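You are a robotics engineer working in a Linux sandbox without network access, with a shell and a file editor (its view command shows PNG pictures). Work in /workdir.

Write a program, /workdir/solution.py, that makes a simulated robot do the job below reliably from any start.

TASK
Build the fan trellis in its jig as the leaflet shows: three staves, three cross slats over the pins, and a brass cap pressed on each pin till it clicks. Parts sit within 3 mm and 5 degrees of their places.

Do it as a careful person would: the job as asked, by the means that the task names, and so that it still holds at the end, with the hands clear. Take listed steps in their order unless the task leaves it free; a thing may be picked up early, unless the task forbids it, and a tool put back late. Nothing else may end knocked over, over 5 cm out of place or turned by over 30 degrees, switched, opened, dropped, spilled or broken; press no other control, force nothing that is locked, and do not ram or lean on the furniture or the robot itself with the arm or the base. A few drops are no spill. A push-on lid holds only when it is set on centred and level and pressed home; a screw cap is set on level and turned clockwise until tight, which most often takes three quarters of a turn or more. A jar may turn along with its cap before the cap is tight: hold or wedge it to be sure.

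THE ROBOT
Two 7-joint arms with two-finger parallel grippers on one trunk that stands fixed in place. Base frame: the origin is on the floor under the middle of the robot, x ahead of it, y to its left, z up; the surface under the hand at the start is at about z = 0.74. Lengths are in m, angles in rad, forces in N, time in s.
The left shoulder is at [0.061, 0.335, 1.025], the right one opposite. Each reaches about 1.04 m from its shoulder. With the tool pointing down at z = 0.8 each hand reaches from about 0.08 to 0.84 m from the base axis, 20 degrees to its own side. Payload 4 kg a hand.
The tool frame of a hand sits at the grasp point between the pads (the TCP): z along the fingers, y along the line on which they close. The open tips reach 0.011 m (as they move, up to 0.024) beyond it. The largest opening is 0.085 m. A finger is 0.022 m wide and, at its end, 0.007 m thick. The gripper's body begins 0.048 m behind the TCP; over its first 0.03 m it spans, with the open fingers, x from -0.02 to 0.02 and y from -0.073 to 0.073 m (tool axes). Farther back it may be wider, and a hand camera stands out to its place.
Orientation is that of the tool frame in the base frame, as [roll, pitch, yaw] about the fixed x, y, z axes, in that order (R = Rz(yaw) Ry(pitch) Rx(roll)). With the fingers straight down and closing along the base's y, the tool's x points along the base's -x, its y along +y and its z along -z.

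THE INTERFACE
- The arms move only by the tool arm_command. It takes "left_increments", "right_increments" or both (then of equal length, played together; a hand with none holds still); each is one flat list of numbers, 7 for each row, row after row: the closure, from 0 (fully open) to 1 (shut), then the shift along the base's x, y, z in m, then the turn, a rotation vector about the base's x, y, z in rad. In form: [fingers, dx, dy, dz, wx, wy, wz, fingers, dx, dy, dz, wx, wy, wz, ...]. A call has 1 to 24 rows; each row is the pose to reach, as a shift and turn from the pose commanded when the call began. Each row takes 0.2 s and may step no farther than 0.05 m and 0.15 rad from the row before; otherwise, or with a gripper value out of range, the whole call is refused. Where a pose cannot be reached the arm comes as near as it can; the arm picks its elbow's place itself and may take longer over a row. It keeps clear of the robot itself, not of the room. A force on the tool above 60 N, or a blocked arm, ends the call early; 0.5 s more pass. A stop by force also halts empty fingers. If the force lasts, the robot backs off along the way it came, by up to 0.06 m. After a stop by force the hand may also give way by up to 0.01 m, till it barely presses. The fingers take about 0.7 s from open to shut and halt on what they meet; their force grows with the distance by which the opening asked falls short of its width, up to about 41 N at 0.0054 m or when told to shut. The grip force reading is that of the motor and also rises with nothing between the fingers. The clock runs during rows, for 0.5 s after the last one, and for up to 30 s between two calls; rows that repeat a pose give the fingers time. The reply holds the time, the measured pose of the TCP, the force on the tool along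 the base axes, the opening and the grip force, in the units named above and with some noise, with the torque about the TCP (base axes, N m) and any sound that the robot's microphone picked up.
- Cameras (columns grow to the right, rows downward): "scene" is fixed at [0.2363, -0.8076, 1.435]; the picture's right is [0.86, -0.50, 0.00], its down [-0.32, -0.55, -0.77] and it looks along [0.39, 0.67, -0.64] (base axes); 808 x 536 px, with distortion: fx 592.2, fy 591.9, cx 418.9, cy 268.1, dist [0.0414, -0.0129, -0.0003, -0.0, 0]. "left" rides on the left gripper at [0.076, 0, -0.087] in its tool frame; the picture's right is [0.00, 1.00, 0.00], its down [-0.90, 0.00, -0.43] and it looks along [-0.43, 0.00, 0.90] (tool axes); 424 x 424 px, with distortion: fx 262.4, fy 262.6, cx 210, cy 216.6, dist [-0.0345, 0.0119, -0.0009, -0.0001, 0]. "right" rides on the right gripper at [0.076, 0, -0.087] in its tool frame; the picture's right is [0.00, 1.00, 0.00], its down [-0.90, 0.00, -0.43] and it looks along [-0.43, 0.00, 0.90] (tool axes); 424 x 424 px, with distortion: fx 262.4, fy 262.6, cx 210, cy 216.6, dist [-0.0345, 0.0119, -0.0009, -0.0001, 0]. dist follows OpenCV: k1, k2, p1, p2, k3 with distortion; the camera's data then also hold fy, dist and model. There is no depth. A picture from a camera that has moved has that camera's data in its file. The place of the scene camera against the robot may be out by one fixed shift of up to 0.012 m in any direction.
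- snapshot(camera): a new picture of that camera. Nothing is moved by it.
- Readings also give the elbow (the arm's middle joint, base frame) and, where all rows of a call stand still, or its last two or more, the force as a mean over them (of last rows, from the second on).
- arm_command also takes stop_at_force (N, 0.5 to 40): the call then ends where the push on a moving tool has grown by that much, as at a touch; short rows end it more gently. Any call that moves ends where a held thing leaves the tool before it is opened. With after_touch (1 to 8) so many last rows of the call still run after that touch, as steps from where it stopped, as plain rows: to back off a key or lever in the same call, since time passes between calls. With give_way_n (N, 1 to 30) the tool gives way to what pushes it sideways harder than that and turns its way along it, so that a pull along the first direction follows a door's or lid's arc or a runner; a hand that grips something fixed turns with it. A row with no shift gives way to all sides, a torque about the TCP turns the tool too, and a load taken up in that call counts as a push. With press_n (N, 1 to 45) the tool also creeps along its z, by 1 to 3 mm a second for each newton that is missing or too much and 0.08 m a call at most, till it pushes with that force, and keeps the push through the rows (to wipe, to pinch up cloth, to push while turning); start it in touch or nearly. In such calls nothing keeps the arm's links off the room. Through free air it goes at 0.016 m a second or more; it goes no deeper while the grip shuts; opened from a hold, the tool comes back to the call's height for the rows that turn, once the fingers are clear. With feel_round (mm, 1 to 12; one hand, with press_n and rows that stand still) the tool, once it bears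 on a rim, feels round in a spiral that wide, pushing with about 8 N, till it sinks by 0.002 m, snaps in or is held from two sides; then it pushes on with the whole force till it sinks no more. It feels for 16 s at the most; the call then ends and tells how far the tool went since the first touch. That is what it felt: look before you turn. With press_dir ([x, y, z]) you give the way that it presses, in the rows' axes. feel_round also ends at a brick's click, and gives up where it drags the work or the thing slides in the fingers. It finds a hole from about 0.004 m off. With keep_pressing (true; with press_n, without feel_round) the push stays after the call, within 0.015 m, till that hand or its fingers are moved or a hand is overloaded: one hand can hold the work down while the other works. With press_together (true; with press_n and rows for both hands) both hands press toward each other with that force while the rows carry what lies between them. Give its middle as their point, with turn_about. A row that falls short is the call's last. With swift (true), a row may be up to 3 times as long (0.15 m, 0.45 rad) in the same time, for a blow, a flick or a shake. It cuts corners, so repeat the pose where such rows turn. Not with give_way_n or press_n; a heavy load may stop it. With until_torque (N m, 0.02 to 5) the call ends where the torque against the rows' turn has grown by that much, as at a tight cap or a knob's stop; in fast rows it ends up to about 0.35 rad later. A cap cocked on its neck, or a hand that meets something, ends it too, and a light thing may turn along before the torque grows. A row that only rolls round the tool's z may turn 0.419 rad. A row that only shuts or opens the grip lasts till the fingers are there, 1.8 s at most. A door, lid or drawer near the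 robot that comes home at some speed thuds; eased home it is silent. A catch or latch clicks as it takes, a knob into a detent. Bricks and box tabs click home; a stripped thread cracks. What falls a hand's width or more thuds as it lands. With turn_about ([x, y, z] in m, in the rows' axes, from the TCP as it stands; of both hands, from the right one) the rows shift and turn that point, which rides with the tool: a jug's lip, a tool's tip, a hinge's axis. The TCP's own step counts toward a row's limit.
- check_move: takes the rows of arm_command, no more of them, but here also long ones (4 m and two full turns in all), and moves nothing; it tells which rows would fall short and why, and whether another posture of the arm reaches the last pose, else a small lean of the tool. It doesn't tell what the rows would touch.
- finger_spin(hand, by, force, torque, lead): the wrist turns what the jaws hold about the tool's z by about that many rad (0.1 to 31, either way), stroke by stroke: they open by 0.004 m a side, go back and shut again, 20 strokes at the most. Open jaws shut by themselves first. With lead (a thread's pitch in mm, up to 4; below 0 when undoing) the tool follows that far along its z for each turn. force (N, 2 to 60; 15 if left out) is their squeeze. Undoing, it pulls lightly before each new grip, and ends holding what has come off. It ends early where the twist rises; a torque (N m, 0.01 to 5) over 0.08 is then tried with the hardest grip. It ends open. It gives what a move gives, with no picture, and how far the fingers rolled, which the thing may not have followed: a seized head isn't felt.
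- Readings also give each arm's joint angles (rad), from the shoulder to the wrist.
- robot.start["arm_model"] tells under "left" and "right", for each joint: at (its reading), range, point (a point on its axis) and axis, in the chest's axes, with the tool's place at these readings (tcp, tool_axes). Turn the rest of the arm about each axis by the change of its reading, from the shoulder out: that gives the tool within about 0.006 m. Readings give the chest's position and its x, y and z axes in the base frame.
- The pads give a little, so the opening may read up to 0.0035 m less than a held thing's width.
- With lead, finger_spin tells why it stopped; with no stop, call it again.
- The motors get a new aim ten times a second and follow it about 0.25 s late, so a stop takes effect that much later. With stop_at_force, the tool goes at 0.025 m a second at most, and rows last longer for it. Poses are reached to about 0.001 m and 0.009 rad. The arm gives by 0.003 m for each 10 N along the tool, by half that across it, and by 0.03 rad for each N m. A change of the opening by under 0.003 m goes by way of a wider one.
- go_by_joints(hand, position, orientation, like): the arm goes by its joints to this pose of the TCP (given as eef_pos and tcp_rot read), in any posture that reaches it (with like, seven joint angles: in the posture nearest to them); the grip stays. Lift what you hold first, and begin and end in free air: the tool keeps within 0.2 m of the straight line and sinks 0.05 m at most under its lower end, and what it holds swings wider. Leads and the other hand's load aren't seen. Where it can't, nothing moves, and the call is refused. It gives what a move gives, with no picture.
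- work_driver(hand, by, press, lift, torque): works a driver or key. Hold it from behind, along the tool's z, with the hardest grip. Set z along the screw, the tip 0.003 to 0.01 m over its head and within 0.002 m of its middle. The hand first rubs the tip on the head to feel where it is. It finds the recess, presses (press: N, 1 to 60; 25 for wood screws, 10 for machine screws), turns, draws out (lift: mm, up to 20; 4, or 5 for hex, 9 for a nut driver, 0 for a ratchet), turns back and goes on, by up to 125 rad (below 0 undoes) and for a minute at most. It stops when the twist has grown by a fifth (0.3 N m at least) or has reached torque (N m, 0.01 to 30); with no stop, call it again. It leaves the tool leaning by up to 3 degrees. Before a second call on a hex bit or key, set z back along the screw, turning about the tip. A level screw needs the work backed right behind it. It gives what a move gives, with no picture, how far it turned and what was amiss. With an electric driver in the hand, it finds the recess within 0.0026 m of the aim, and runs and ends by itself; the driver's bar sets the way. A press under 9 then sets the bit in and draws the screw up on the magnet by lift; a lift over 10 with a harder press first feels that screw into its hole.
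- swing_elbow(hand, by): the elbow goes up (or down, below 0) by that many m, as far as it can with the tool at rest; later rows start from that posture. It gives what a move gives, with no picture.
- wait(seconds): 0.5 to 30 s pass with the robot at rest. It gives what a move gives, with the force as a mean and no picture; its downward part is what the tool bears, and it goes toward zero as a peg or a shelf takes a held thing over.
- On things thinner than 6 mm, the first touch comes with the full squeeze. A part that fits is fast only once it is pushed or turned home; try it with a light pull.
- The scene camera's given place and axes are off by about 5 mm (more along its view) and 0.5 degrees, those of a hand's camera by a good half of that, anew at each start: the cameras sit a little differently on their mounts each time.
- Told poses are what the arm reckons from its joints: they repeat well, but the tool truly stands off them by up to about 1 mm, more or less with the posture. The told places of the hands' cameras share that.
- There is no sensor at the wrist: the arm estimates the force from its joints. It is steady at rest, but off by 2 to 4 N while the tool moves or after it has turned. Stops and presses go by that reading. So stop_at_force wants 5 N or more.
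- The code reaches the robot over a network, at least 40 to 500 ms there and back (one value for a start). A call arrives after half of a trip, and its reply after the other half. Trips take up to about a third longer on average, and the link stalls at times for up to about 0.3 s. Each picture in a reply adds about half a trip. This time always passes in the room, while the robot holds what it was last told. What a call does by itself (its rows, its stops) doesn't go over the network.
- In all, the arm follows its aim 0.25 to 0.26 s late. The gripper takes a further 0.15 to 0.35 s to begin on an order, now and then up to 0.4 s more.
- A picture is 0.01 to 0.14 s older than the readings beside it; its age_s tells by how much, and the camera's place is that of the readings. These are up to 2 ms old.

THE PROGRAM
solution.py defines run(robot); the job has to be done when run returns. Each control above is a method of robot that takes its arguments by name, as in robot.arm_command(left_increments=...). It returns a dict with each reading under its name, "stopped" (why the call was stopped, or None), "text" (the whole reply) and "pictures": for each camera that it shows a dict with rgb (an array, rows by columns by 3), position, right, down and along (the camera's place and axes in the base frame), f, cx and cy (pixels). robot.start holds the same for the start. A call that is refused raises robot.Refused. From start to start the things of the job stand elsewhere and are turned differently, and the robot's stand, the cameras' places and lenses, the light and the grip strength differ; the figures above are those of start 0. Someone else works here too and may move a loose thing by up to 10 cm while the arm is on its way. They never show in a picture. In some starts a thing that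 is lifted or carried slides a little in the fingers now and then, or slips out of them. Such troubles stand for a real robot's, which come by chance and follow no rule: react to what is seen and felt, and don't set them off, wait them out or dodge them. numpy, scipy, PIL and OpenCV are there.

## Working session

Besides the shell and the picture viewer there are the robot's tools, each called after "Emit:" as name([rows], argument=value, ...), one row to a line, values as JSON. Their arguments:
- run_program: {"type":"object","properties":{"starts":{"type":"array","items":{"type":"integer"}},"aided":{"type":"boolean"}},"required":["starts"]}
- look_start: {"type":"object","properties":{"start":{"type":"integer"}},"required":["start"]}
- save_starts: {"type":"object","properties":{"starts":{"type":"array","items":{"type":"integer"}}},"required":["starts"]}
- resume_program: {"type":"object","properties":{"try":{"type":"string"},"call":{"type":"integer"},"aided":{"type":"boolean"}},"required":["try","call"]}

Start 0 reads:
time: 0.0
left_eef_pos: [0.5335, 0.1024, 0.9918]
left_tcp_rot: [3.141, 0.0, 3.141]
left_force: [0.0, 0.0, 0.0]
left_torque: [0.0, 0.0, 0.0]
left_finger_gap: 0.0853
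left_finger_force: 0.1
left_joint angles: [0.208, 0.595, -0.429, 1.265, 0.243, 1.33, 2.512]
left_elbow: [0.2898, 0.2882, 1.3751]
right_eef_pos: [0.4738, -0.412, 1.0444]
right_tcp_rot: [-3.141, 0.003, 3.14]
right_force: [0.0, 0.0, 0.0]
right_torque: [0.0, 0.0, 0.0]
right_finger_gap: 0.0853
right_finger_force: 0.1
right_joint angles: [0.623, 0.468, 1.262, 1.562, -0.45, 1.438, -2.477]
right_elbow: [0.2251, -0.2243, 1.397]
chest position: [-0.0001, 0.0, 1.0246]
chest axes: [[1.0, 0.0004, 0.0], [-0.0004, 1.0, 0.0], [0.0, 0.0, 1.0]]
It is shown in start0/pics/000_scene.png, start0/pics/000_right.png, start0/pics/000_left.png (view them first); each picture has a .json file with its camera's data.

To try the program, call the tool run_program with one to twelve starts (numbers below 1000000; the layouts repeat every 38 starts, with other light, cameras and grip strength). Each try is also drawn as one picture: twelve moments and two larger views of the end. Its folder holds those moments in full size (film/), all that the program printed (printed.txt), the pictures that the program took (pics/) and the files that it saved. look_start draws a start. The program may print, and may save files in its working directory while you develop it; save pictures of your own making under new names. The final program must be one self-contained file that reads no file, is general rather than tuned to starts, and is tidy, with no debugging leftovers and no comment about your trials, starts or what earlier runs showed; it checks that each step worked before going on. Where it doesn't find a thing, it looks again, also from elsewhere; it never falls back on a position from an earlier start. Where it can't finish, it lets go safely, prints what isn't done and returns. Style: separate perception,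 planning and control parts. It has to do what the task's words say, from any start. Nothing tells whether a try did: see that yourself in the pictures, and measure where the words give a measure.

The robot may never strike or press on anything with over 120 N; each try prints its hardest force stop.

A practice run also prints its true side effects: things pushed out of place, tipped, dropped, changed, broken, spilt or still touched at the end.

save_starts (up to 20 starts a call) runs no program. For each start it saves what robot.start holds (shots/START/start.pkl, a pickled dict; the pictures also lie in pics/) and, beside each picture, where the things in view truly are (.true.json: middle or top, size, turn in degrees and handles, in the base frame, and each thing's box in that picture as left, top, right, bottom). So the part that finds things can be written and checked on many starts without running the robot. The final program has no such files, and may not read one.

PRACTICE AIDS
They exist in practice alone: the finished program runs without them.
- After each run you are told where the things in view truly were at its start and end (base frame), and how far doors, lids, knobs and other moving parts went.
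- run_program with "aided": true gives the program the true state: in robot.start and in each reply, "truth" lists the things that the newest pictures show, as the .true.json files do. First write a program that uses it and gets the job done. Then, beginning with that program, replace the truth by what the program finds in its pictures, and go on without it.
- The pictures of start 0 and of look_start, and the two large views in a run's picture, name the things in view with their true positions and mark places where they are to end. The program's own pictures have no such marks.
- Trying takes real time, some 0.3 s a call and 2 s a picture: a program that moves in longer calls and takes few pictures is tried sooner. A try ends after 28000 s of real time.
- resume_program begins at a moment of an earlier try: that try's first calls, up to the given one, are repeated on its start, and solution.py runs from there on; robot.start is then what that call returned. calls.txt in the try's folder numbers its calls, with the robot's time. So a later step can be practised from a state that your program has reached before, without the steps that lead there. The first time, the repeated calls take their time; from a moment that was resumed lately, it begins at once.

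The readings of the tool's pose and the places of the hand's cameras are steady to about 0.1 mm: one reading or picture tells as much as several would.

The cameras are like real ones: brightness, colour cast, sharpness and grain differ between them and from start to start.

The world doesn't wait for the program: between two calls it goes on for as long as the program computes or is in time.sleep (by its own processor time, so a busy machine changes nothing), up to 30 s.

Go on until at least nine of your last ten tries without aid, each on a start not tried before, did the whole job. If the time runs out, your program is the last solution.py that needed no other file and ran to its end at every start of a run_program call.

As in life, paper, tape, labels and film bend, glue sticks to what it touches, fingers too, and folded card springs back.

```bash
cd /workdir; ls -laR . | head -50; cat start0/pics/*.json; nproc; python3 -V
```

```text
.:
total 16
drwxr-xr-x  4 agent agent 4096 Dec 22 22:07 .
drwxr-xr-x 22 root  root  4096 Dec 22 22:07 ..
drwxr-xr-x  2 agent agent 4096 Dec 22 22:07 pics
drwxr-xr-x  3 agent agent 4096 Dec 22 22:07 start0

./pics:
total 8
drwxr-xr-x 2 agent agent 4096 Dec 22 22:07 .
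drwxr-xr-x 4 agent agent 4096 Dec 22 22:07 ..

./start0:
total 12
drwxr-xr-x 3 agent agent 4096 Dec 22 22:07 .
drwxr-xr-x 4 agent agent 4096 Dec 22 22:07 ..
drwxr-xr-x 2 agent agent 4096 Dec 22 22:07 pics

./start0/pics:
total 1180
drwxr-xr-x 2 agent agent   4096 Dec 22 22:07 .
drwxr-xr-x 3 agent agent   4096 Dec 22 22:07 ..
-rw-r--r-- 1 agent agent    275 Jan  1  1970 000_left.json
-rw-r--r-- 1 agent agent 249621 Jan  1  1970 000_left.png
-rw-r--r-- 1 agent agent    276 Jan  1  1970 000_right.json
-rw-r--r-- 1 agent agent 229831 Jan  1  1970 000_right.png
-rw-r--r-- 1 agent agent    273 Jan  1  1970 000_scene.json
-rw-r--r-- 1 agent agent 702957 Jan  1  1970 000_scene.png
{"position": [0.457, 0.1023, 1.0796], "right": [0.0016, 1.0, -0.0006], "down": [0.9031, -0.0012, 0.4294], "along": [0.4294, -0.0013, -0.9031], "f": 262.4, "cx": 210.0, "cy": 216.6, "fy": 262.6, "dist": [-0.0345, 0.0119, -0.0009, -0.0001, 0], "model": "radial", "age_s": 0.07}{"position": [0.397, -0.4112, 1.131], "right": [0.0044, 1.0, -0.0014], "down": [0.9017, -0.0034, 0.4323], "along": [0.4323, -0.0032, -0.9017], "f": 262.4, "cx": 210.0, "cy": 216.6, "fy": 262.6, "dist": [-0.0345, 0.0119, -0.0009, -0.0001, 0], "model": "radial", "age_s": 0.085}{"position": [0.2363, -0.8076, 1.435], "right": [0.8638, -0.5038, 0.0], "down": [-0.3209, -0.5502, -0.7709], "along": [0.3883, 0.6659, -0.637], "f": 592.2, "cx": 418.9, "cy": 268.1, "fy": 591.9, "dist": [0.0414, -0.0129, -0.0003, -0.0, 0], "model": "radial", "age_s": 0.06}2
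Python 3.13.15
```

View /workdir/start0/pics/000_scene.png

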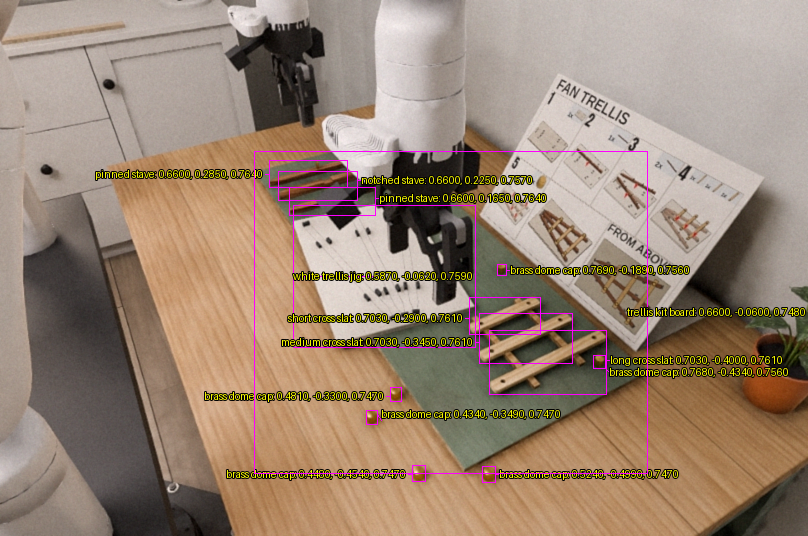

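View /workdir/start0/pics/000_left.png

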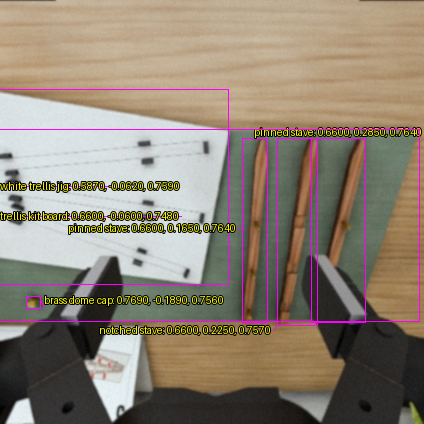

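View /workdir/start0/pics/000_right.png

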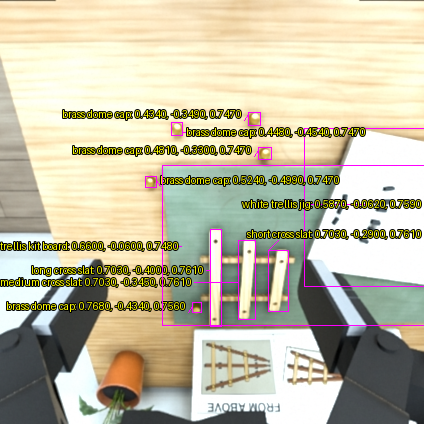

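Emit:
save_starts(starts=[0,1,2,3,4,5,6,7,8,9,10,11,12,13,14,15,16,17,18,19])

```text
shots/0: start.pkl, pics/000_scene.true.json, pics/000_right.true.json, pics/000_left.true.json
shots/1: start.pkl, pics/000_scene.true.json, pics/000_right.true.json, pics/000_left.true.json
shots/2: start.pkl, pics/000_scene.true.json, pics/000_right.true.json, pics/000_left.true.json
shots/3: start.pkl, pics/000_scene.true.json, pics/000_right.true.json, pics/000_left.true.json
shots/4: start.pkl, pics/000_scene.true.json, pics/000_right.true.json, pics/000_left.true.json
shots/5: start.pkl, pics/000_scene.true.json, pics/000_right.true.json, pics/000_left.true.json
shots/6: start.pkl, pics/000_scene.true.json, pics/000_right.true.json, pics/000_left.true.json
shots/7: start.pkl, pics/000_scene.true.json, pics/000_right.true.json, pics/000_left.true.json
shots/8: start.pkl, pics/000_scene.true.json, pics/000_right.true.json, pics/000_left.true.json
shots/9: start.pkl, pics/000_scene.true.json, pics/000_right.true.json, pics/000_left.true.json
shots/10: start.pkl, pics/000_scene.true.json, pics/000_right.true.json, pics/000_left.true.json
shots/11: start.pkl, pics/000_scene.true.json, pics/000_right.true.json, pics/000_left.true.json
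shots/12: start.pkl, pics/000_scene.true.json, pics/000_right.true.json, pics/000_left.true.json
shots/13: start.pkl, pics/000_scene.true.json, pics/000_right.true.json, pics/000_left.true.json
shots/14: start.pkl, pics/000_scene.true.json, pics/000_right.true.json, pics/000_left.true.json
shots/15: start.pkl, pics/000_scene.true.json, pics/000_right.true.json, pics/000_left.true.json
shots/16: start.pkl, pics/000_scene.true.json, pics/000_right.true.json, pics/000_left.true.json
shots/17: start.pkl, pics/000_scene.true.json, pics/000_right.true.json, pics/000_left.true.json
shots/18: start.pkl, pics/000_scene.true.json, pics/000_right.true.json, pics/000_left.true.json
shots/19: start.pkl, pics/000_scene.true.json, pics/000_right.true.json, pics/000_left.true.json
```

Emit:
save_starts(starts=[20,21,22,23,24,25,26,27,28,29,30,31,32,33,34,35,36,37])

```text
shots/20: start.pkl, pics/000_scene.true.json, pics/000_right.true.json, pics/000_left.true.json
shots/21: start.pkl, pics/000_scene.true.json, pics/000_right.true.json, pics/000_left.true.json
shots/22: start.pkl, pics/000_scene.true.json, pics/000_right.true.json, pics/000_left.true.json
shots/23: start.pkl, pics/000_scene.true.json, pics/000_right.true.json, pics/000_left.true.json
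shots/24: start.pkl, pics/000_scene.true.json, pics/000_right.true.json, pics/000_left.true.json
shots/25: start.pkl, pics/000_scene.true.json, pics/000_right.true.json, pics/000_left.true.json
shots/26: start.pkl, pics/000_scene.true.json, pics/000_right.true.json, pics/000_left.true.json
shots/27: start.pkl, pics/000_scene.true.json, pics/000_right.true.json, pics/000_left.true.json
shots/28: start.pkl, pics/000_scene.true.json, pics/000_right.true.json, pics/000_left.true.json
shots/29: start.pkl, pics/000_scene.true.json, pics/000_right.true.json, pics/000_left.true.json
shots/30: start.pkl, pics/000_scene.true.json, pics/000_right.true.json, pics/000_left.true.json
shots/31: start.pkl, pics/000_scene.true.json, pics/000_right.true.json, pics/000_left.true.json
shots/32: start.pkl, pics/000_scene.true.json, pics/000_right.true.json, pics/000_left.true.json
shots/33: start.pkl, pics/000_scene.true.json, pics/000_right.true.json, pics/000_left.true.json
shots/34: start.pkl, pics/000_scene.true.json, pics/000_right.true.json, pics/000_left.true.json
shots/35: start.pkl, pics/000_scene.true.json, pics/000_right.true.json, pics/000_left.true.json
shots/36: start.pkl, pics/000_scene.true.json, pics/000_right.true.json, pics/000_left.true.json
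shots/37: start.pkl, pics/000_scene.true.json, pics/000_right.true.json, pics/000_left.true.json
```

```bash
cd /workdir; ls -R shots/0; cat shots/0/pics/000_scene.true.json; echo; python3 -c "
import pickle
d=pickle.load(open('shots/0/start.pkl','rb'))
for k,v in d.items():
    if k=='pictures':
        for c,p in v.items(): print(c,{a:(b.shape if hasattr(b,'shape') else b) for a,b in p.items()})
    else: print(k,v)
"; pip list 2>/dev/null
```

```text
shots/0:
pics
start.pkl

shots/0/pics:
000_left.json
000_left.png
000_left.true.json
000_right.json
000_right.png
000_right.true.json
000_scene.json
000_scene.png
000_scene.true.json
{"time_s": 0.0, "things": [{"name": "white trellis jig", "centre": [0.587, -0.062, 0.759], "size": [0.34, 0.23, 0.019], "yaw": 81.0, "tilt": 0, "foot_top_z": [0.749, 0.768], "box": [293, 205, 475, 347]}, {"name": "pinned stave", "centre": [0.66, 0.165, 0.764], "size": [0.3, 0.014, 0.03], "yaw": 0.0, "tilt": 0, "foot_top_z": [0.749, 0.779], "box": [289, 187, 375, 215]}, {"name": "pinned stave", "centre": [0.66, 0.285, 0.764], "size": [0.3, 0.014, 0.03], "yaw": 0.0, "tilt": 0, "foot_top_z": [0.749, 0.779], "box": [269, 160, 347, 187]}, {"name": "notched stave", "centre": [0.66, 0.225, 0.757], "size": [0.3, 0.014, 0.017], "yaw": 0.0, "tilt": 0, "foot_top_z": [0.749, 0.766], "box": [278, 171, 357, 200]}, {"name": "short cross slat", "centre": [0.703, -0.29, 0.761], "size": [0.018, 0.129, 0.008], "yaw": -90.0, "tilt": 0, "foot_top_z": [0.757, 0.765], "box": [469, 297, 540, 334]}, {"name": "medium cross slat", "centre": [0.703, -0.345, 0.761], "size": [0.018, 0.168, 0.008], "yaw": -90.0, "tilt": 0, "foot_top_z": [0.757, 0.765], "box": [479, 313, 572, 363]}, {"name": "long cross slat", "centre": [0.703, -0.4, 0.761], "size": [0.018, 0.207, 0.008],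 "yaw": -90.0, "tilt": 0, "foot_top_z": [0.757, 0.765], "box": [489, 330, 606, 394]}, {"name": "brass dome cap", "centre": [0.769, -0.189, 0.756], "size": [0.015, 0.015, 0.015], "yaw": 23.0, "tilt": 0, "foot_top_z": [0.749, 0.764], "box": [497, 264, 506, 275]}, {"name": "brass dome cap", "centre": [0.768, -0.434, 0.756], "size": [0.015, 0.015, 0.015], "yaw": -15.0, "tilt": 0, "foot_top_z": [0.749, 0.764], "box": [593, 355, 605, 368]}, {"name": "brass dome cap", "centre": [0.524, -0.499, 0.747], "size": [0.015, 0.015, 0.015], "yaw": -39.0, "tilt": 0, "foot_top_z": [0.74, 0.755], "box": [482, 466, 495, 482]}, {"name": "brass dome cap", "centre": [0.434, -0.349, 0.747], "size": [0.015, 0.015, 0.015], "yaw": 129.0, "tilt": 0, "foot_top_z": [0.74, 0.755], "box": [366, 410, 377, 424]}, {"name": "brass dome cap", "centre": [0.448, -0.454, 0.747], "size": [0.015, 0.015, 0.015], "yaw": 103.0, "tilt": 0, "foot_top_z": [0.74, 0.755], "box": [412, 465, 425, 481]}, {"name": "brass dome cap", "centre": [0.481, -0.33, 0.747], "size": [0.015, 0.015, 0.015], "yaw": -36.0, "tilt": 0, "foot_top_z": [0.74, 0.755], "box": [390, 387, 401, 401]}, {"name": "trellis kit board", "centre": [0.66, -0.06, 0.748], "size": [0.84, 0.32, 0.017], "yaw": -90.0, "tilt": 0, "foot_top_z": [0.74, 0.757], "box": [254, 151, 647, 473]}]}
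stopped None
text time: 0.0
left_eef_pos: [0.5335, 0.1024, 0.9918]
left_tcp_rot: [3.141, 0.0, 3.141]
left_force: [0.0, 0.0, 0.0]
left_torque: [0.0, 0.0, 0.0]
left_finger_gap: 0.0853
left_finger_force: 0.1
left_joint angles: [0.208, 0.595, -0.429, 1.265, 0.243, 1.33, 2.512]
left_elbow: [0.2898, 0.2882, 1.3751]
right_eef_pos: [0.4738, -0.412, 1.0444]
right_tcp_rot: [-3.141, 0.003, 3.14]
right_force: [0.0, 0.0, 0.0]
right_torque: [0.0, 0.0, 0.0]
right_finger_gap: 0.0853
right_finger_force: 0.1
right_joint angles: [0.623, 0.468, 1.262, 1.562, -0.45, 1.438, -2.477]
right_elbow: [0.2251, -0.2243, 1.397]
chest position: [-0.0001, 0.0, 1.0246]
chest axes: [[1.0, 0.0004, 0.0], [-0.0004, 1.0, 0.0], [0.0, 0.0, 1.0]]
time 0.0
left_eef_pos [0.5335, 0.1024, 0.9918]
left_tcp_rot [3.141, 0.0, 3.141]
left_force [0.0, 0.0, 0.0]
left_torque [0.0, 0.0, 0.0]
left_finger_gap 0.0853
left_finger_force 0.1
left_joint angles [0.208, 0.595, -0.429, 1.265, 0.243, 1.33, 2.512]
left_elbow [0.2898, 0.2882, 1.3751]
right_eef_pos [0.4738, -0.412, 1.0444]
right_tcp_rot [-3.141, 0.003, 3.14]
right_force [0.0, 0.0, 0.0]
right_torque [0.0, 0.0, 0.0]
right_finger_gap 0.0853
right_finger_force 0.1
right_joint angles [0.623, 0.468, 1.262, 1.562, -0.45, 1.438, -2.477]
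right_elbow [0.2251, -0.2243, 1.397]
chest position [-0.0001, 0.0, 1.0246]
chest axes [[1.0, 0.0004, 0.0], [-0.0004, 1.0, 0.0], [0.0, 0.0, 1.0]]
scene {'position': (3,), 'right': (3,), 'down': (3,), 'along': (3,), 'f': 592.2, 'cx': 418.9, 'cy': 268.1, 'fy': 591.9, 'dist': (5,), 'model': 'radial', 'age_s': 0.06, 'rgb': (536, 808, 3)}
right {'position': (3,), 'right': (3,), 'down': (3,), 'along': (3,), 'f': 262.4, 'cx': 210.0, 'cy': 216.6, 'fy': 262.6, 'dist': (5,), 'model': 'radial', 'age_s': 0.085, 'rgb': (424, 424, 3)}
left {'position': (3,), 'right': (3,), 'down': (3,), 'along': (3,), 'f': 262.4, 'cx': 210.0, 'cy': 216.6, 'fy': 262.6, 'dist': (5,), 'model': 'radial', 'age_s': 0.07, 'rgb': (424, 424, 3)}
arm_model {'left': {'at': [0.20769, 0.59586, -0.43022, 1.26519, 0.24312, 1.33064, 2.51223], 'range': [[-3.05433, 3.05433], [-2.19911, 2.19911], [-3.05433, 3.05433], [0.03491, 2.53073], [-3.05433, 3.05433], [-2.04204, 2.04204], [-3.05433, 3.05433]], 'point': [[0.06, 0.33, -0.1284], [0.0611, 0.3353, 0.0], [0.178, 0.3172, 0.1741], [0.2901, 0.2876, 0.3497], [0.4505, 0.1632, 0.3017], [0.5335, 0.1025, 0.2766], [0.5335, 0.1023, 0.1091]], 'axis': [[0.0, 0.0, -1.0], [0.2061, 0.9785, 0.0], [0.5492, -0.1157, 0.8277], [0.5251, 0.8182, -0.234], [0.7852, -0.5718, -0.2375], [0.5886, 0.8084, -0.0002], [0.0002, -0.0003, -1.0]], 'slides': [False, False, False, False, False, False, False], 'tcp': [0.5335, 0.1022, -0.0329], 'tool_axes': [[-1.0, 0.0, -0.0002], [0.0, 1.0, -0.0003], [0.0002, -0.0003, -1.0]]}, 'right': {'at': [0.62273, 0.46845, 1.26222, 1.56294, -0.45012, 1.43763, -2.4768], 'range': [[-3.05433, 3.05433], [-2.19911, 2.19911], [-3.05433, 3.05433], [0.03491, 2.53073], [-3.05433, 3.05433], [-2.04204, 2.04204], [-3.05433, 3.05433]], 'point': [[0.06, -0.33, -0.1284], [0.0631, -0.3344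, 0.0], [0.144, -0.2841, 0.1877], [0.2245, -0.224, 0.3727], [0.39, -0.3472, 0.3428], [0.4726, -0.4121, 0.329], [0.4732, -0.412, 0.1616]], 'axis': [[0.0, 0.0, 1.0], [-0.5833, 0.8123, 0.0], [-0.3668, -0.2634, -0.8922], [0.5134, 0.7425, -0.4303], [-0.7787, 0.6138, 0.13], [0.6192, 0.7852, 0.0013], [-0.003, 0.0007, 1.0]], 'slides': [False, False, False, False, False, False, False], 'tcp': [0.4737, -0.4122, 0.0196], 'tool_axes': [[-1.0, 0.0028, -0.003], [0.0028, 1.0, -0.0007], [0.003, -0.0007, -1.0]]}}
```

```bash
cd /workdir; mkdir -p dev; cat > dev/ov.py <<'E'
import json,cv2,numpy as np
for s in range(38):
    th={}
    L=[]
    for c in ['scene','left','right']:
        for t in json.load(open(f'shots/{s}/pics/000_{c}.true.json'))['things']:
            k=(t['name'],tuple(t['centre']))
            th[k]=t
    print('START',s)
    import pickle
    d=pickle.load(open(f'shots/{s}/start.pkl','rb'))
    print('  L',d['left_eef_pos'],'R',d['right_eef_pos'],'chest',d['chest position'],'scene',d['pictures']['scene']['position'])
    for k,t in th.items():
        if 'cap' in k[0]: continue
        print('  ',t['name'],t['centre'],t['size'],t['yaw'],t['foot_top_z'])
    print('   caps',[t['centre'] for k,t in th.items() if 'cap' in k[0]], set(tuple(t['size'])+(t['tilt'],) for k,t in th.items() if 'cap' in k[0]))
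E
python3 dev/ov.py | head -150; python3 -c "import cv2,scipy,numpy;print(cv2.__version__,scipy.__version__,numpy.__version__)"
python3 -c "
import cv2
im=cv2.imread('shots/0/pics/000_scene.png')
cv2.imwrite('dev/a.png',cv2.resize(im[60:370,460:780],None,fx=4,fy=4,interpolation=cv2.INTER_CUBIC))
import numpy as np
ims=[cv2.resize(cv2.imread(f'shots/{s}/pics/000_scene.png'),(606,402)) for s in range(1,13)]
cv2.imwrite('dev/b.png',np.vstack([np.hstack(ims[i:i+3]) for i in range(0,12,3)]))
"
```

```text
START 0
  L [0.5335, 0.1024, 0.9918] R [0.4738, -0.412, 1.0444] chest [-0.0001, 0.0, 1.0246] scene [ 0.2363 -0.8076  1.435 ]
   white trellis jig [0.587, -0.062, 0.759] [0.34, 0.23, 0.019] 81.0 [0.749, 0.768]
   pinned stave [0.66, 0.165, 0.764] [0.3, 0.014, 0.03] 0.0 [0.749, 0.779]
   pinned stave [0.66, 0.285, 0.764] [0.3, 0.014, 0.03] 0.0 [0.749, 0.779]
   notched stave [0.66, 0.225, 0.757] [0.3, 0.014, 0.017] 0.0 [0.749, 0.766]
   short cross slat [0.703, -0.29, 0.761] [0.018, 0.129, 0.008] -90.0 [0.757, 0.765]
   medium cross slat [0.703, -0.345, 0.761] [0.018, 0.168, 0.008] -90.0 [0.757, 0.765]
   long cross slat [0.703, -0.4, 0.761] [0.018, 0.207, 0.008] -90.0 [0.757, 0.765]
   trellis kit board [0.66, -0.06, 0.748] [0.84, 0.32, 0.017] -90.0 [0.74, 0.757]
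   caps [[0.769, -0.189, 0.756], [0.768, -0.434, 0.756], [0.524, -0.499, 0.747], [0.434, -0.349, 0.747], [0.448, -0.454, 0.747], [0.481, -0.33, 0.747]] {(0.015, 0.015, 0.015, 0)}
START 1
  L [0.4359, 0.1468, 1.0945] R [0.4827, -0.25, 1.0235] chest [-0.0, 0.0002, 1.0248] scene [ 0.2061 -0.8543  1.0993]
   white trellis jig [0.632, 0.058, 0.759] [0.34, 0.23, 0.019] -84.0 [0.749, 0.768]
   pinned stave [0.648, 0.455, 0.764] [0.3, 0.014, 0.03] -1.0 [0.749, 0.779]
   pinned stave [0.66, 0.385, 0.764] [0.3, 0.014, 0.03] 0.0 [0.749, 0.779]
   notched stave [0.66, 0.325, 0.757] [0.3, 0.014, 0.017] 0.0 [0.749, 0.766]
   short cross slat [0.703, -0.19, 0.761] [0.018, 0.129, 0.008] -90.0 [0.757, 0.765]
   medium cross slat [0.703, -0.245, 0.761] [0.018, 0.168, 0.008] -90.0 [0.757, 0.765]
   long cross slat [0.703, -0.3, 0.761] [0.018, 0.207, 0.008] -90.0 [0.757, 0.765]
   trellis kit board [0.66, 0.04, 0.748] [0.84, 0.32, 0.017] -90.0 [0.74, 0.757]
   caps [[0.571, -0.393, 0.747], [0.345, -0.105, 0.747], [0.451, -0.151, 0.747], [0.551, -0.346, 0.756], [0.749, -0.367, 0.756], [0.698, -0.151, 0.756]] {(0.015, 0.015, 0.015, 0)}
START 2
  L [0.4959, 0.2218, 1.0339] R [0.465, -0.2807, 1.0883] chest [-0.0, 0.0, 1.0248] scene [ 0.4035 -0.6647  1.5657]
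   white trellis jig [0.579, 0.111, 0.759] [0.34, 0.23, 0.019] 6.0 [0.749, 0.768]
   pinned stave [0.66, 0.265, 0.764] [0.3, 0.014, 0.03] 0.0 [0.749, 0.779]
   pinned stave [0.615, 0.469, 0.763] [0.3, 0.014, 0.03] -43.0 [0.74, 0.787]
   notched stave [0.66, 0.325, 0.757] [0.3, 0.014, 0.017] 0.0 [0.749, 0.766]
   short cross slat [0.703, -0.19, 0.761] [0.018, 0.129, 0.008] -90.0 [0.757, 0.765]
   medium cross slat [0.703, -0.245, 0.761] [0.018, 0.168, 0.008] -90.0 [0.757, 0.765]
   long cross slat [0.703, -0.3, 0.761] [0.018, 0.207, 0.008] -90.0 [0.757, 0.765]
   trellis kit board [0.66, 0.04, 0.748] [0.84, 0.32, 0.017] -90.0 [0.74, 0.757]
   caps [[0.424, -0.188, 0.747], [0.522, -0.292, 0.756], [0.809, -0.391, 0.747], [0.417, -0.268, 0.747], [0.555, -0.205, 0.756], [0.445, -0.136, 0.747]] {(0.015, 0.015, 0.015, 0)}
START 3
  L [0.4401, 0.132, 1.0463] R [0.4072, -0.2129, 1.0852] chest [0.0002, -0.0002, 1.0248] scene [ 0.4579 -0.8244  1.3611]
   white trellis jig [0.485, 0.046, 0.758] [0.34, 0.23, 0.019] 145.0 [0.74, 0.776]
   pinned stave [0.66, 0.265, 0.764] [0.3, 0.014, 0.03] 0.0 [0.749, 0.779]
   pinned stave [0.569, 0.365, 0.764] [0.3, 0.014, 0.03] 3.0 [0.749, 0.779]
   notched stave [0.66, 0.325, 0.757] [0.3, 0.014, 0.017] 0.0 [0.749, 0.766]
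   short cross slat [0.703, -0.19, 0.761] [0.018, 0.129, 0.008] -90.0 [0.757, 0.765]
   medium cross slat [0.703, -0.245, 0.761] [0.018, 0.168, 0.008] -90.0 [0.757, 0.765]
   long cross slat [0.703, -0.3, 0.761] [0.018, 0.207, 0.008] -90.0 [0.757, 0.765]
   trellis kit board [0.66, 0.04, 0.748] [0.84, 0.32, 0.017] -90.0 [0.74, 0.757]
   caps [[0.516, -0.342, 0.756], [0.788, -0.127, 0.756], [0.508, -0.419, 0.747], [0.73, -0.418, 0.747], [0.615, -0.344, 0.756], [0.631, -0.379, 0.756]] {(0.015, 0.015, 0.015, 0), (0.015, 0.015, 0.015, 90)}
START 4
  L [0.4348, 0.1499, 1.0741] R [0.4866, -0.243, 1.0556] chest [0.0001, 0.0001, 1.0246] scene [ 0.22   -0.8132  1.0517]
   white trellis jig [0.59, 0.03, 0.759] [0.34, 0.23, 0.019] -34.0 [0.749, 0.768]
   pinned stave [0.616, 0.424, 0.764] [0.3, 0.014, 0.03] 4.0 [0.749, 0.779]
   pinned stave [0.66, 0.385, 0.764] [0.3, 0.014, 0.03] 0.0 [0.749, 0.779]
   notched stave [0.66, 0.325, 0.757] [0.3, 0.014, 0.017] 0.0 [0.749, 0.766]
   short cross slat [0.703, -0.19, 0.761] [0.018, 0.129, 0.008] -90.0 [0.757, 0.765]
   medium cross slat [0.703, -0.245, 0.761] [0.018, 0.168, 0.008] -90.0 [0.757, 0.765]
   long cross slat [0.703, -0.3, 0.761] [0.018, 0.207, 0.008] -90.0 [0.757, 0.765]
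   trellis kit board [0.66, 0.04, 0.748] [0.84, 0.32, 0.017] -90.0 [0.74, 0.757]
   caps [[0.46, -0.324, 0.747], [0.543, -0.342, 0.756], [0.532, -0.194, 0.756], [0.522, -0.408, 0.747], [0.737, -0.369, 0.756], [0.33, -0.113, 0.747]] {(0.015, 0.015, 0.015, 88), (0.015, 0.015, 0.015, 0), (0.015, 0.015, 0.015, 180)}
START 5
  L [0.5178, 0.1642, 1.0025] R [0.415, -0.1981, 1.075] chest [0.0, 0.0001, 1.0247] scene [ 0.011  -0.6649  1.0805]
   white trellis jig [0.581, 0.029, 0.759] [0.34, 0.23, 0.019] -170.0 [0.749, 0.768]
   pinned stave [0.616, 0.239, 0.764] [0.3, 0.014, 0.03] 12.0 [0.749, 0.779]
   pinned stave [0.66, 0.385, 0.764] [0.3, 0.014, 0.03] 0.0 [0.749, 0.779]
   notched stave [0.66, 0.325, 0.757] [0.3, 0.014, 0.017] 0.0 [0.749, 0.766]
   short cross slat [0.703, -0.19, 0.761] [0.018, 0.129, 0.008] -90.0 [0.757, 0.765]
   medium cross slat [0.703, -0.245, 0.761] [0.018, 0.168, 0.008] -90.0 [0.757, 0.765]
   long cross slat [0.703, -0.3, 0.761] [0.018, 0.207, 0.008] -90.0 [0.757, 0.765]
   trellis kit board [0.66, 0.04, 0.748] [0.84, 0.32, 0.017] -90.0 [0.74, 0.757]
   caps [[0.634, -0.154, 0.756], [0.483, -0.153, 0.747], [0.575, -0.177, 0.756], [0.328, -0.102, 0.747], [0.775, -0.339, 0.756], [0.649, -0.359, 0.756]] {(0.015, 0.015, 0.015, 0), (0.015, 0.015, 0.015, 90)}
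START 6
  L [0.4496, 0.0957, 1.0683] R [0.5483, -0.3037, 0.9884] chest [0.0001, 0.0001, 1.025] scene [ 0.3326 -0.8528  1.2663]
   white trellis jig [0.601, -0.009, 0.759] [0.34, 0.23, 0.019] 116.0 [0.749, 0.768]
   pinned stave [0.71, 0.215, 0.764] [0.3, 0.014, 0.03] 0.0 [0.749, 0.779]
   pinned stave [0.71, 0.335, 0.764] [0.3, 0.014, 0.03] 0.0 [0.749, 0.779]
   notched stave [0.71, 0.275, 0.757] [0.3, 0.014, 0.017] 0.0 [0.749, 0.766]
   short cross slat [0.753, -0.24, 0.761] [0.018, 0.129, 0.008] -90.0 [0.757, 0.765]
   medium cross slat [0.753, -0.295, 0.761] [0.018, 0.168, 0.008] -90.0 [0.757, 0.765]
   long cross slat [0.753, -0.35, 0.761] [0.018, 0.207, 0.008] -90.0 [0.757, 0.765]
   trellis kit board [0.71, -0.01, 0.748] [0.84, 0.32, 0.017] -90.0 [0.74, 0.757]
   caps [[0.599, -0.389, 0.756], [0.563, -0.448, 0.747], [0.688, -0.418, 0.756], [0.477, -0.255, 0.747], [0.542, -0.343, 0.747], [0.841, -0.179, 0.756]] {(0.015, 0.015, 0.015, 0)}
START 7
  L [0.4331, 0.1543, 1.0671] R [0.4467, -0.3092, 1.0605] chest [-0.0001, -0.0, 1.0248] scene [ 0.2451 -0.8234  1.1313]
   white trellis jig [0.537, 0.098, 0.759] [0.34, 0.23, 0.019] -4.0 [0.749, 0.768]
   pinned stave [0.761, 0.093, 0.764] [0.3, 0.014, 0.03] -90.0 [0.749, 0.779]
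   pinned stave [0.632, 0.464, 0.764] [0.3, 0.014, 0.03] -21.0 [0.739, 0.788]
   notched stave [0.649, 0.345, 0.757] [0.3, 0.014, 0.017] -13.0 [0.749, 0.766]
   short cross slat [0.703, -0.19, 0.761] [0.018, 0.129, 0.008] -90.0 [0.757, 0.765]
   medium cross slat [0.703, -0.245, 0.761] [0.018, 0.168, 0.008] -90.0 [0.757, 0.765]
   long cross slat [0.703, -0.3, 0.761] [0.018, 0.207, 0.008] -90.0 [0.757, 0.765]
   trellis kit board [0.66, 0.04, 0.748] [0.84, 0.32, 0.017] -90.0 [0.74, 0.757]
   caps [[0.461, -0.158, 0.747], [0.562, -0.169, 0.756], [0.519, -0.32, 0.756], [0.673, -0.397, 0.747], [0.478, -0.304, 0.747], [0.615, -0.42, 0.747]] {(0.015, 0.015, 0.015, 90), (0.015, 0.015, 0.015, 0)}
START 8
  L [0.451, 0.0895, 1.0894] R [0.5358, -0.3447, 0.9989] chest [-0.0002, 0.0001, 1.0247] scene [ 0.0819 -0.7078  1.4227]
   white trellis jig [0.525, -0.034, 0.759] [0.34, 0.23, 0.019] -1.0 [0.749, 0.768]
   pinned stave [0.549, 0.463, 0.755] [0.3, 0.014, 0.03] 9.0 [0.74, 0.77]
   pinned stave [0.66, 0.335, 0.764] [0.3, 0.014, 0.03] 0.0 [0.749, 0.779]
   notched stave [0.66, 0.275, 0.757] [0.3, 0.014, 0.017] 0.0 [0.749, 0.766]
   short cross slat [0.703, -0.24, 0.761] [0.018, 0.129, 0.008] -90.0 [0.757, 0.765]
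   medium cross slat [0.703, -0.295, 0.761] [0.018, 0.168, 0.008] -90.0 [0.757, 0.765]
   long cross slat [0.703, -0.35, 0.761] [0.018, 0.207, 0.008] -90.0 [0.757, 0.765]
   trellis kit board [0.66, -0.01, 0.748] [0.84, 0.32, 0.017] -90.0 [0.74, 0.757]
   caps [[0.652, -0.499, 0.747], [0.789, -0.075, 0.756], [0.773, -0.384, 0.756], [0.596, -0.243, 0.756], [0.544, -0.317, 0.756], [0.615, -0.493, 0.747]] {(0.015, 0.015, 0.015, 0)}
START 9
  L [0.5302, 0.1193, 1.0236] R [0.4609, -0.289, 1.0851] chest [0.0001, 0.0, 1.0248] scene [ 0.4433 -0.7412  1.3936]
   white trellis jig [0.625, 0.04, 0.759] [0.34, 0.23, 0.019] -90.0 [0.749, 0.768]
   pinned stave [0.634, 0.264, 0.764] [0.3, 0.014, 0.03] 10.0 [0.749, 0.779]
   pinned stave [0.65, 0.455, 0.764] [0.3, 0.014, 0.03] -10.0 [0.749, 0.779]
   notched stave [0.66, 0.325, 0.757] [0.3, 0.014, 0.017] 0.0 [0.749, 0.766]
   short cross slat [0.703, -0.19, 0.761] [0.018, 0.129, 0.008] -90.0 [0.757, 0.765]
   medium cross slat [0.703, -0.245, 0.761] [0.018, 0.168, 0.008] -90.0 [0.757, 0.765]
   long cross slat [0.703, -0.3, 0.761] [0.018, 0.207, 0.008] -90.0 [0.757, 0.765]
   trellis kit board [0.66, 0.04, 0.748] [0.84, 0.32, 0.017] -90.0 [0.74, 0.757]
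   caps [[0.64, -0.351, 0.756], [0.527, -0.3, 0.756], [0.451, -0.27, 0.747], [0.801, -0.156, 0.756], [0.572, -0.233, 0.756], [0.483, -0.21, 0.747]] {(0.015, 0.015, 0.015, 0), (0.015, 0.015, 0.015, 90)}
START 10
  L [0.519, 0.1616, 1.0252] R [0.4799, -0.2549, 1.0468] chest [-0.0001, 0.0002, 1.0247] scene [ 0.4623 -0.6419  1.4864]
   white trellis jig [0.675, 0.09, 0.759] [0.34, 0.23, 0.019] -90.0 [0.749, 0.768]
   pinned stave [0.71, 0.315, 0.764] [0.3, 0.014, 0.03] 0.0 [0.749, 0.779]
   pinned stave [0.71, 0.435, 0.764] [0.3, 0.014, 0.03] 0.0 [0.749, 0.779]
   notched stave [0.71, 0.375, 0.757] [0.3, 0.014, 0.017] 0.0 [0.749, 0.766]
   short cross slat [0.753, -0.14, 0.761] [0.018, 0.129, 0.008] -90.0 [0.757, 0.765]
   medium cross slat [0.753, -0.195, 0.761] [0.018, 0.168, 0.008] -90.0 [0.757, 0.765]
   long cross slat [0.753, -0.25, 0.761] [0.018, 0.207, 0.008] -90.0 [0.757, 0.765]
   trellis kit board [0.71, 0.09, 0.748] [0.84, 0.32, 0.017] -90.0 [0.74, 0.757]
   caps [[0.499, -0.093, 0.747], [0.842, 0.084, 0.756], [0.809, -0.106, 0.756], [0.524, 0.08, 0.747], [0.762, -0.284, 0.756], [0.686, -0.36, 0.747]] {(0.015, 0.015, 0.015, 0)}
START 11
  L [0.5125, 0.1812, 1.014] R [0.4557, -0.2969, 1.0403] chest [-0.0001, 0.0, 1.0249] scene [ 0.1161 -1.1053  1.2497]
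   white trellis jig [0.625, 0.04, 0.759] [0.34, 0.23, 0.019] -90.0 [0.749, 0.768]
   pinned stave [0.66, 0.265, 0.764] [0.3, 0.014, 0.03] 0.0 [0.749, 0.779]
   pinned stave [0.687, 0.342, 0.764] [0.3, 0.014, 0.03] 169.0 [0.749, 0.779]
   notched stave [0.628, 0.435, 0.757] [0.3, 0.014, 0.017] 178.0 [0.749, 0.766]
   short cross slat [0.703, -0.19, 0.761] [0.018, 0.129, 0.008] -90.0 [0.757, 0.765]
   medium cross slat [0.703, -0.245, 0.761] [0.018, 0.168, 0.008] -90.0 [0.757, 0.765]
   long cross slat [0.703, -0.3, 0.761] [0.018, 0.207, 0.008] -90.0 [0.757, 0.765]
   trellis kit board [0.66, 0.04, 0.748] [0.84, 0.32, 0.017] -90.0 [0.74, 0.757]
   caps [[0.769, -0.08, 0.756], [0.451, -0.233, 0.747], [0.572, -0.156, 0.756], [0.422, -0.344, 0.747], [0.612, -0.394, 0.747], [0.554, -0.398, 0.747]] {(0.015, 0.015, 0.015, 0)}
START 12
  L [0.5025, 0.2069, 1.0042] R [0.4897, -0.2365, 1.0607] chest [-0.0, 0.0, 1.0248] scene [ 0.4187 -0.8495  1.0604]
   white trellis jig [0.566, 0.1, 0.759] [0.34, 0.23, 0.019] 19.0 [0.749, 0.768]
   pinned stave [0.71, 0.315, 0.764] [0.3, 0.014, 0.03] 0.0 [0.749, 0.779]
   pinned stave [0.71, 0.435, 0.764] [0.3, 0.014, 0.03] 0.0 [0.749, 0.779]
   notched stave [0.605, 0.371, 0.757] [0.3, 0.014, 0.017] 10.0 [0.749, 0.766]
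   short cross slat [0.753, -0.14, 0.761] [0.018, 0.129, 0.008] -90.0 [0.757, 0.765]
   medium cross slat [0.753, -0.195, 0.761] [0.018, 0.168, 0.008] -90.0 [0.757, 0.765]
   long cross slat [0.753, -0.25, 0.761] [0.018, 0.207, 0.008] -90.0 [0.757, 0.765]
   trellis kit board [0.71, 0.09, 0.748] [0.84, 0.32, 0.017] -90.0 [0.74, 0.757]
   caps [[0.552, -0.202, 0.756], [0.532, -0.266, 0.747], [0.675, -0.348, 0.747], [0.819, -0.29, 0.756], [0.824, -0.042, 0.756], [0.582, -0.107, 0.756]] {(0.015, 0.015, 0.015, 88), (0.015, 0.015, 0.015, 0)}
START 13
  L [0.4525, 0.0797, 1.0838] R [0.4877, -0.2401, 1.045] chest [0.0001, 0.0, 1.0246] scene [ 0.5198 -0.7074  1.4687]
   white trellis jig [0.729, 0.024, 0.759] [0.34, 0.23, 0.019] -99.0 [0.749, 0.768]
   pinned stave [0.71, 0.265, 0.764] [0.3, 0.014, 0.03] 0.0 [0.749, 0.779]
   pinned stave [0.71, 0.385, 0.764] [0.3, 0.014, 0.03] 0.0 [0.749, 0.779]
   notched stave [0.71, 0.325, 0.757] [0.3, 0.014, 0.017] 0.0 [0.749, 0.766]
   short cross slat [0.753, -0.19, 0.761] [0.018, 0.129, 0.008] -90.0 [0.757, 0.765]
4.12.0 1.16.1 2.3.5Traceback (most recent call last):
  File "/workdir/dev/ov.py", line 15, in <module>
    print('  ',t['name'],t['centre'],t['size'],t['yaw'],t['foot_top_z'])
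    ~~~~~^^^^^^^^^^^^^^^^^^^^^^^^^^^^^^^^^^^^^^^^^^^^^^^^^^^^^^^^^^^^^^^
BrokenPipeError: [Errno 32] Broken pipe
```

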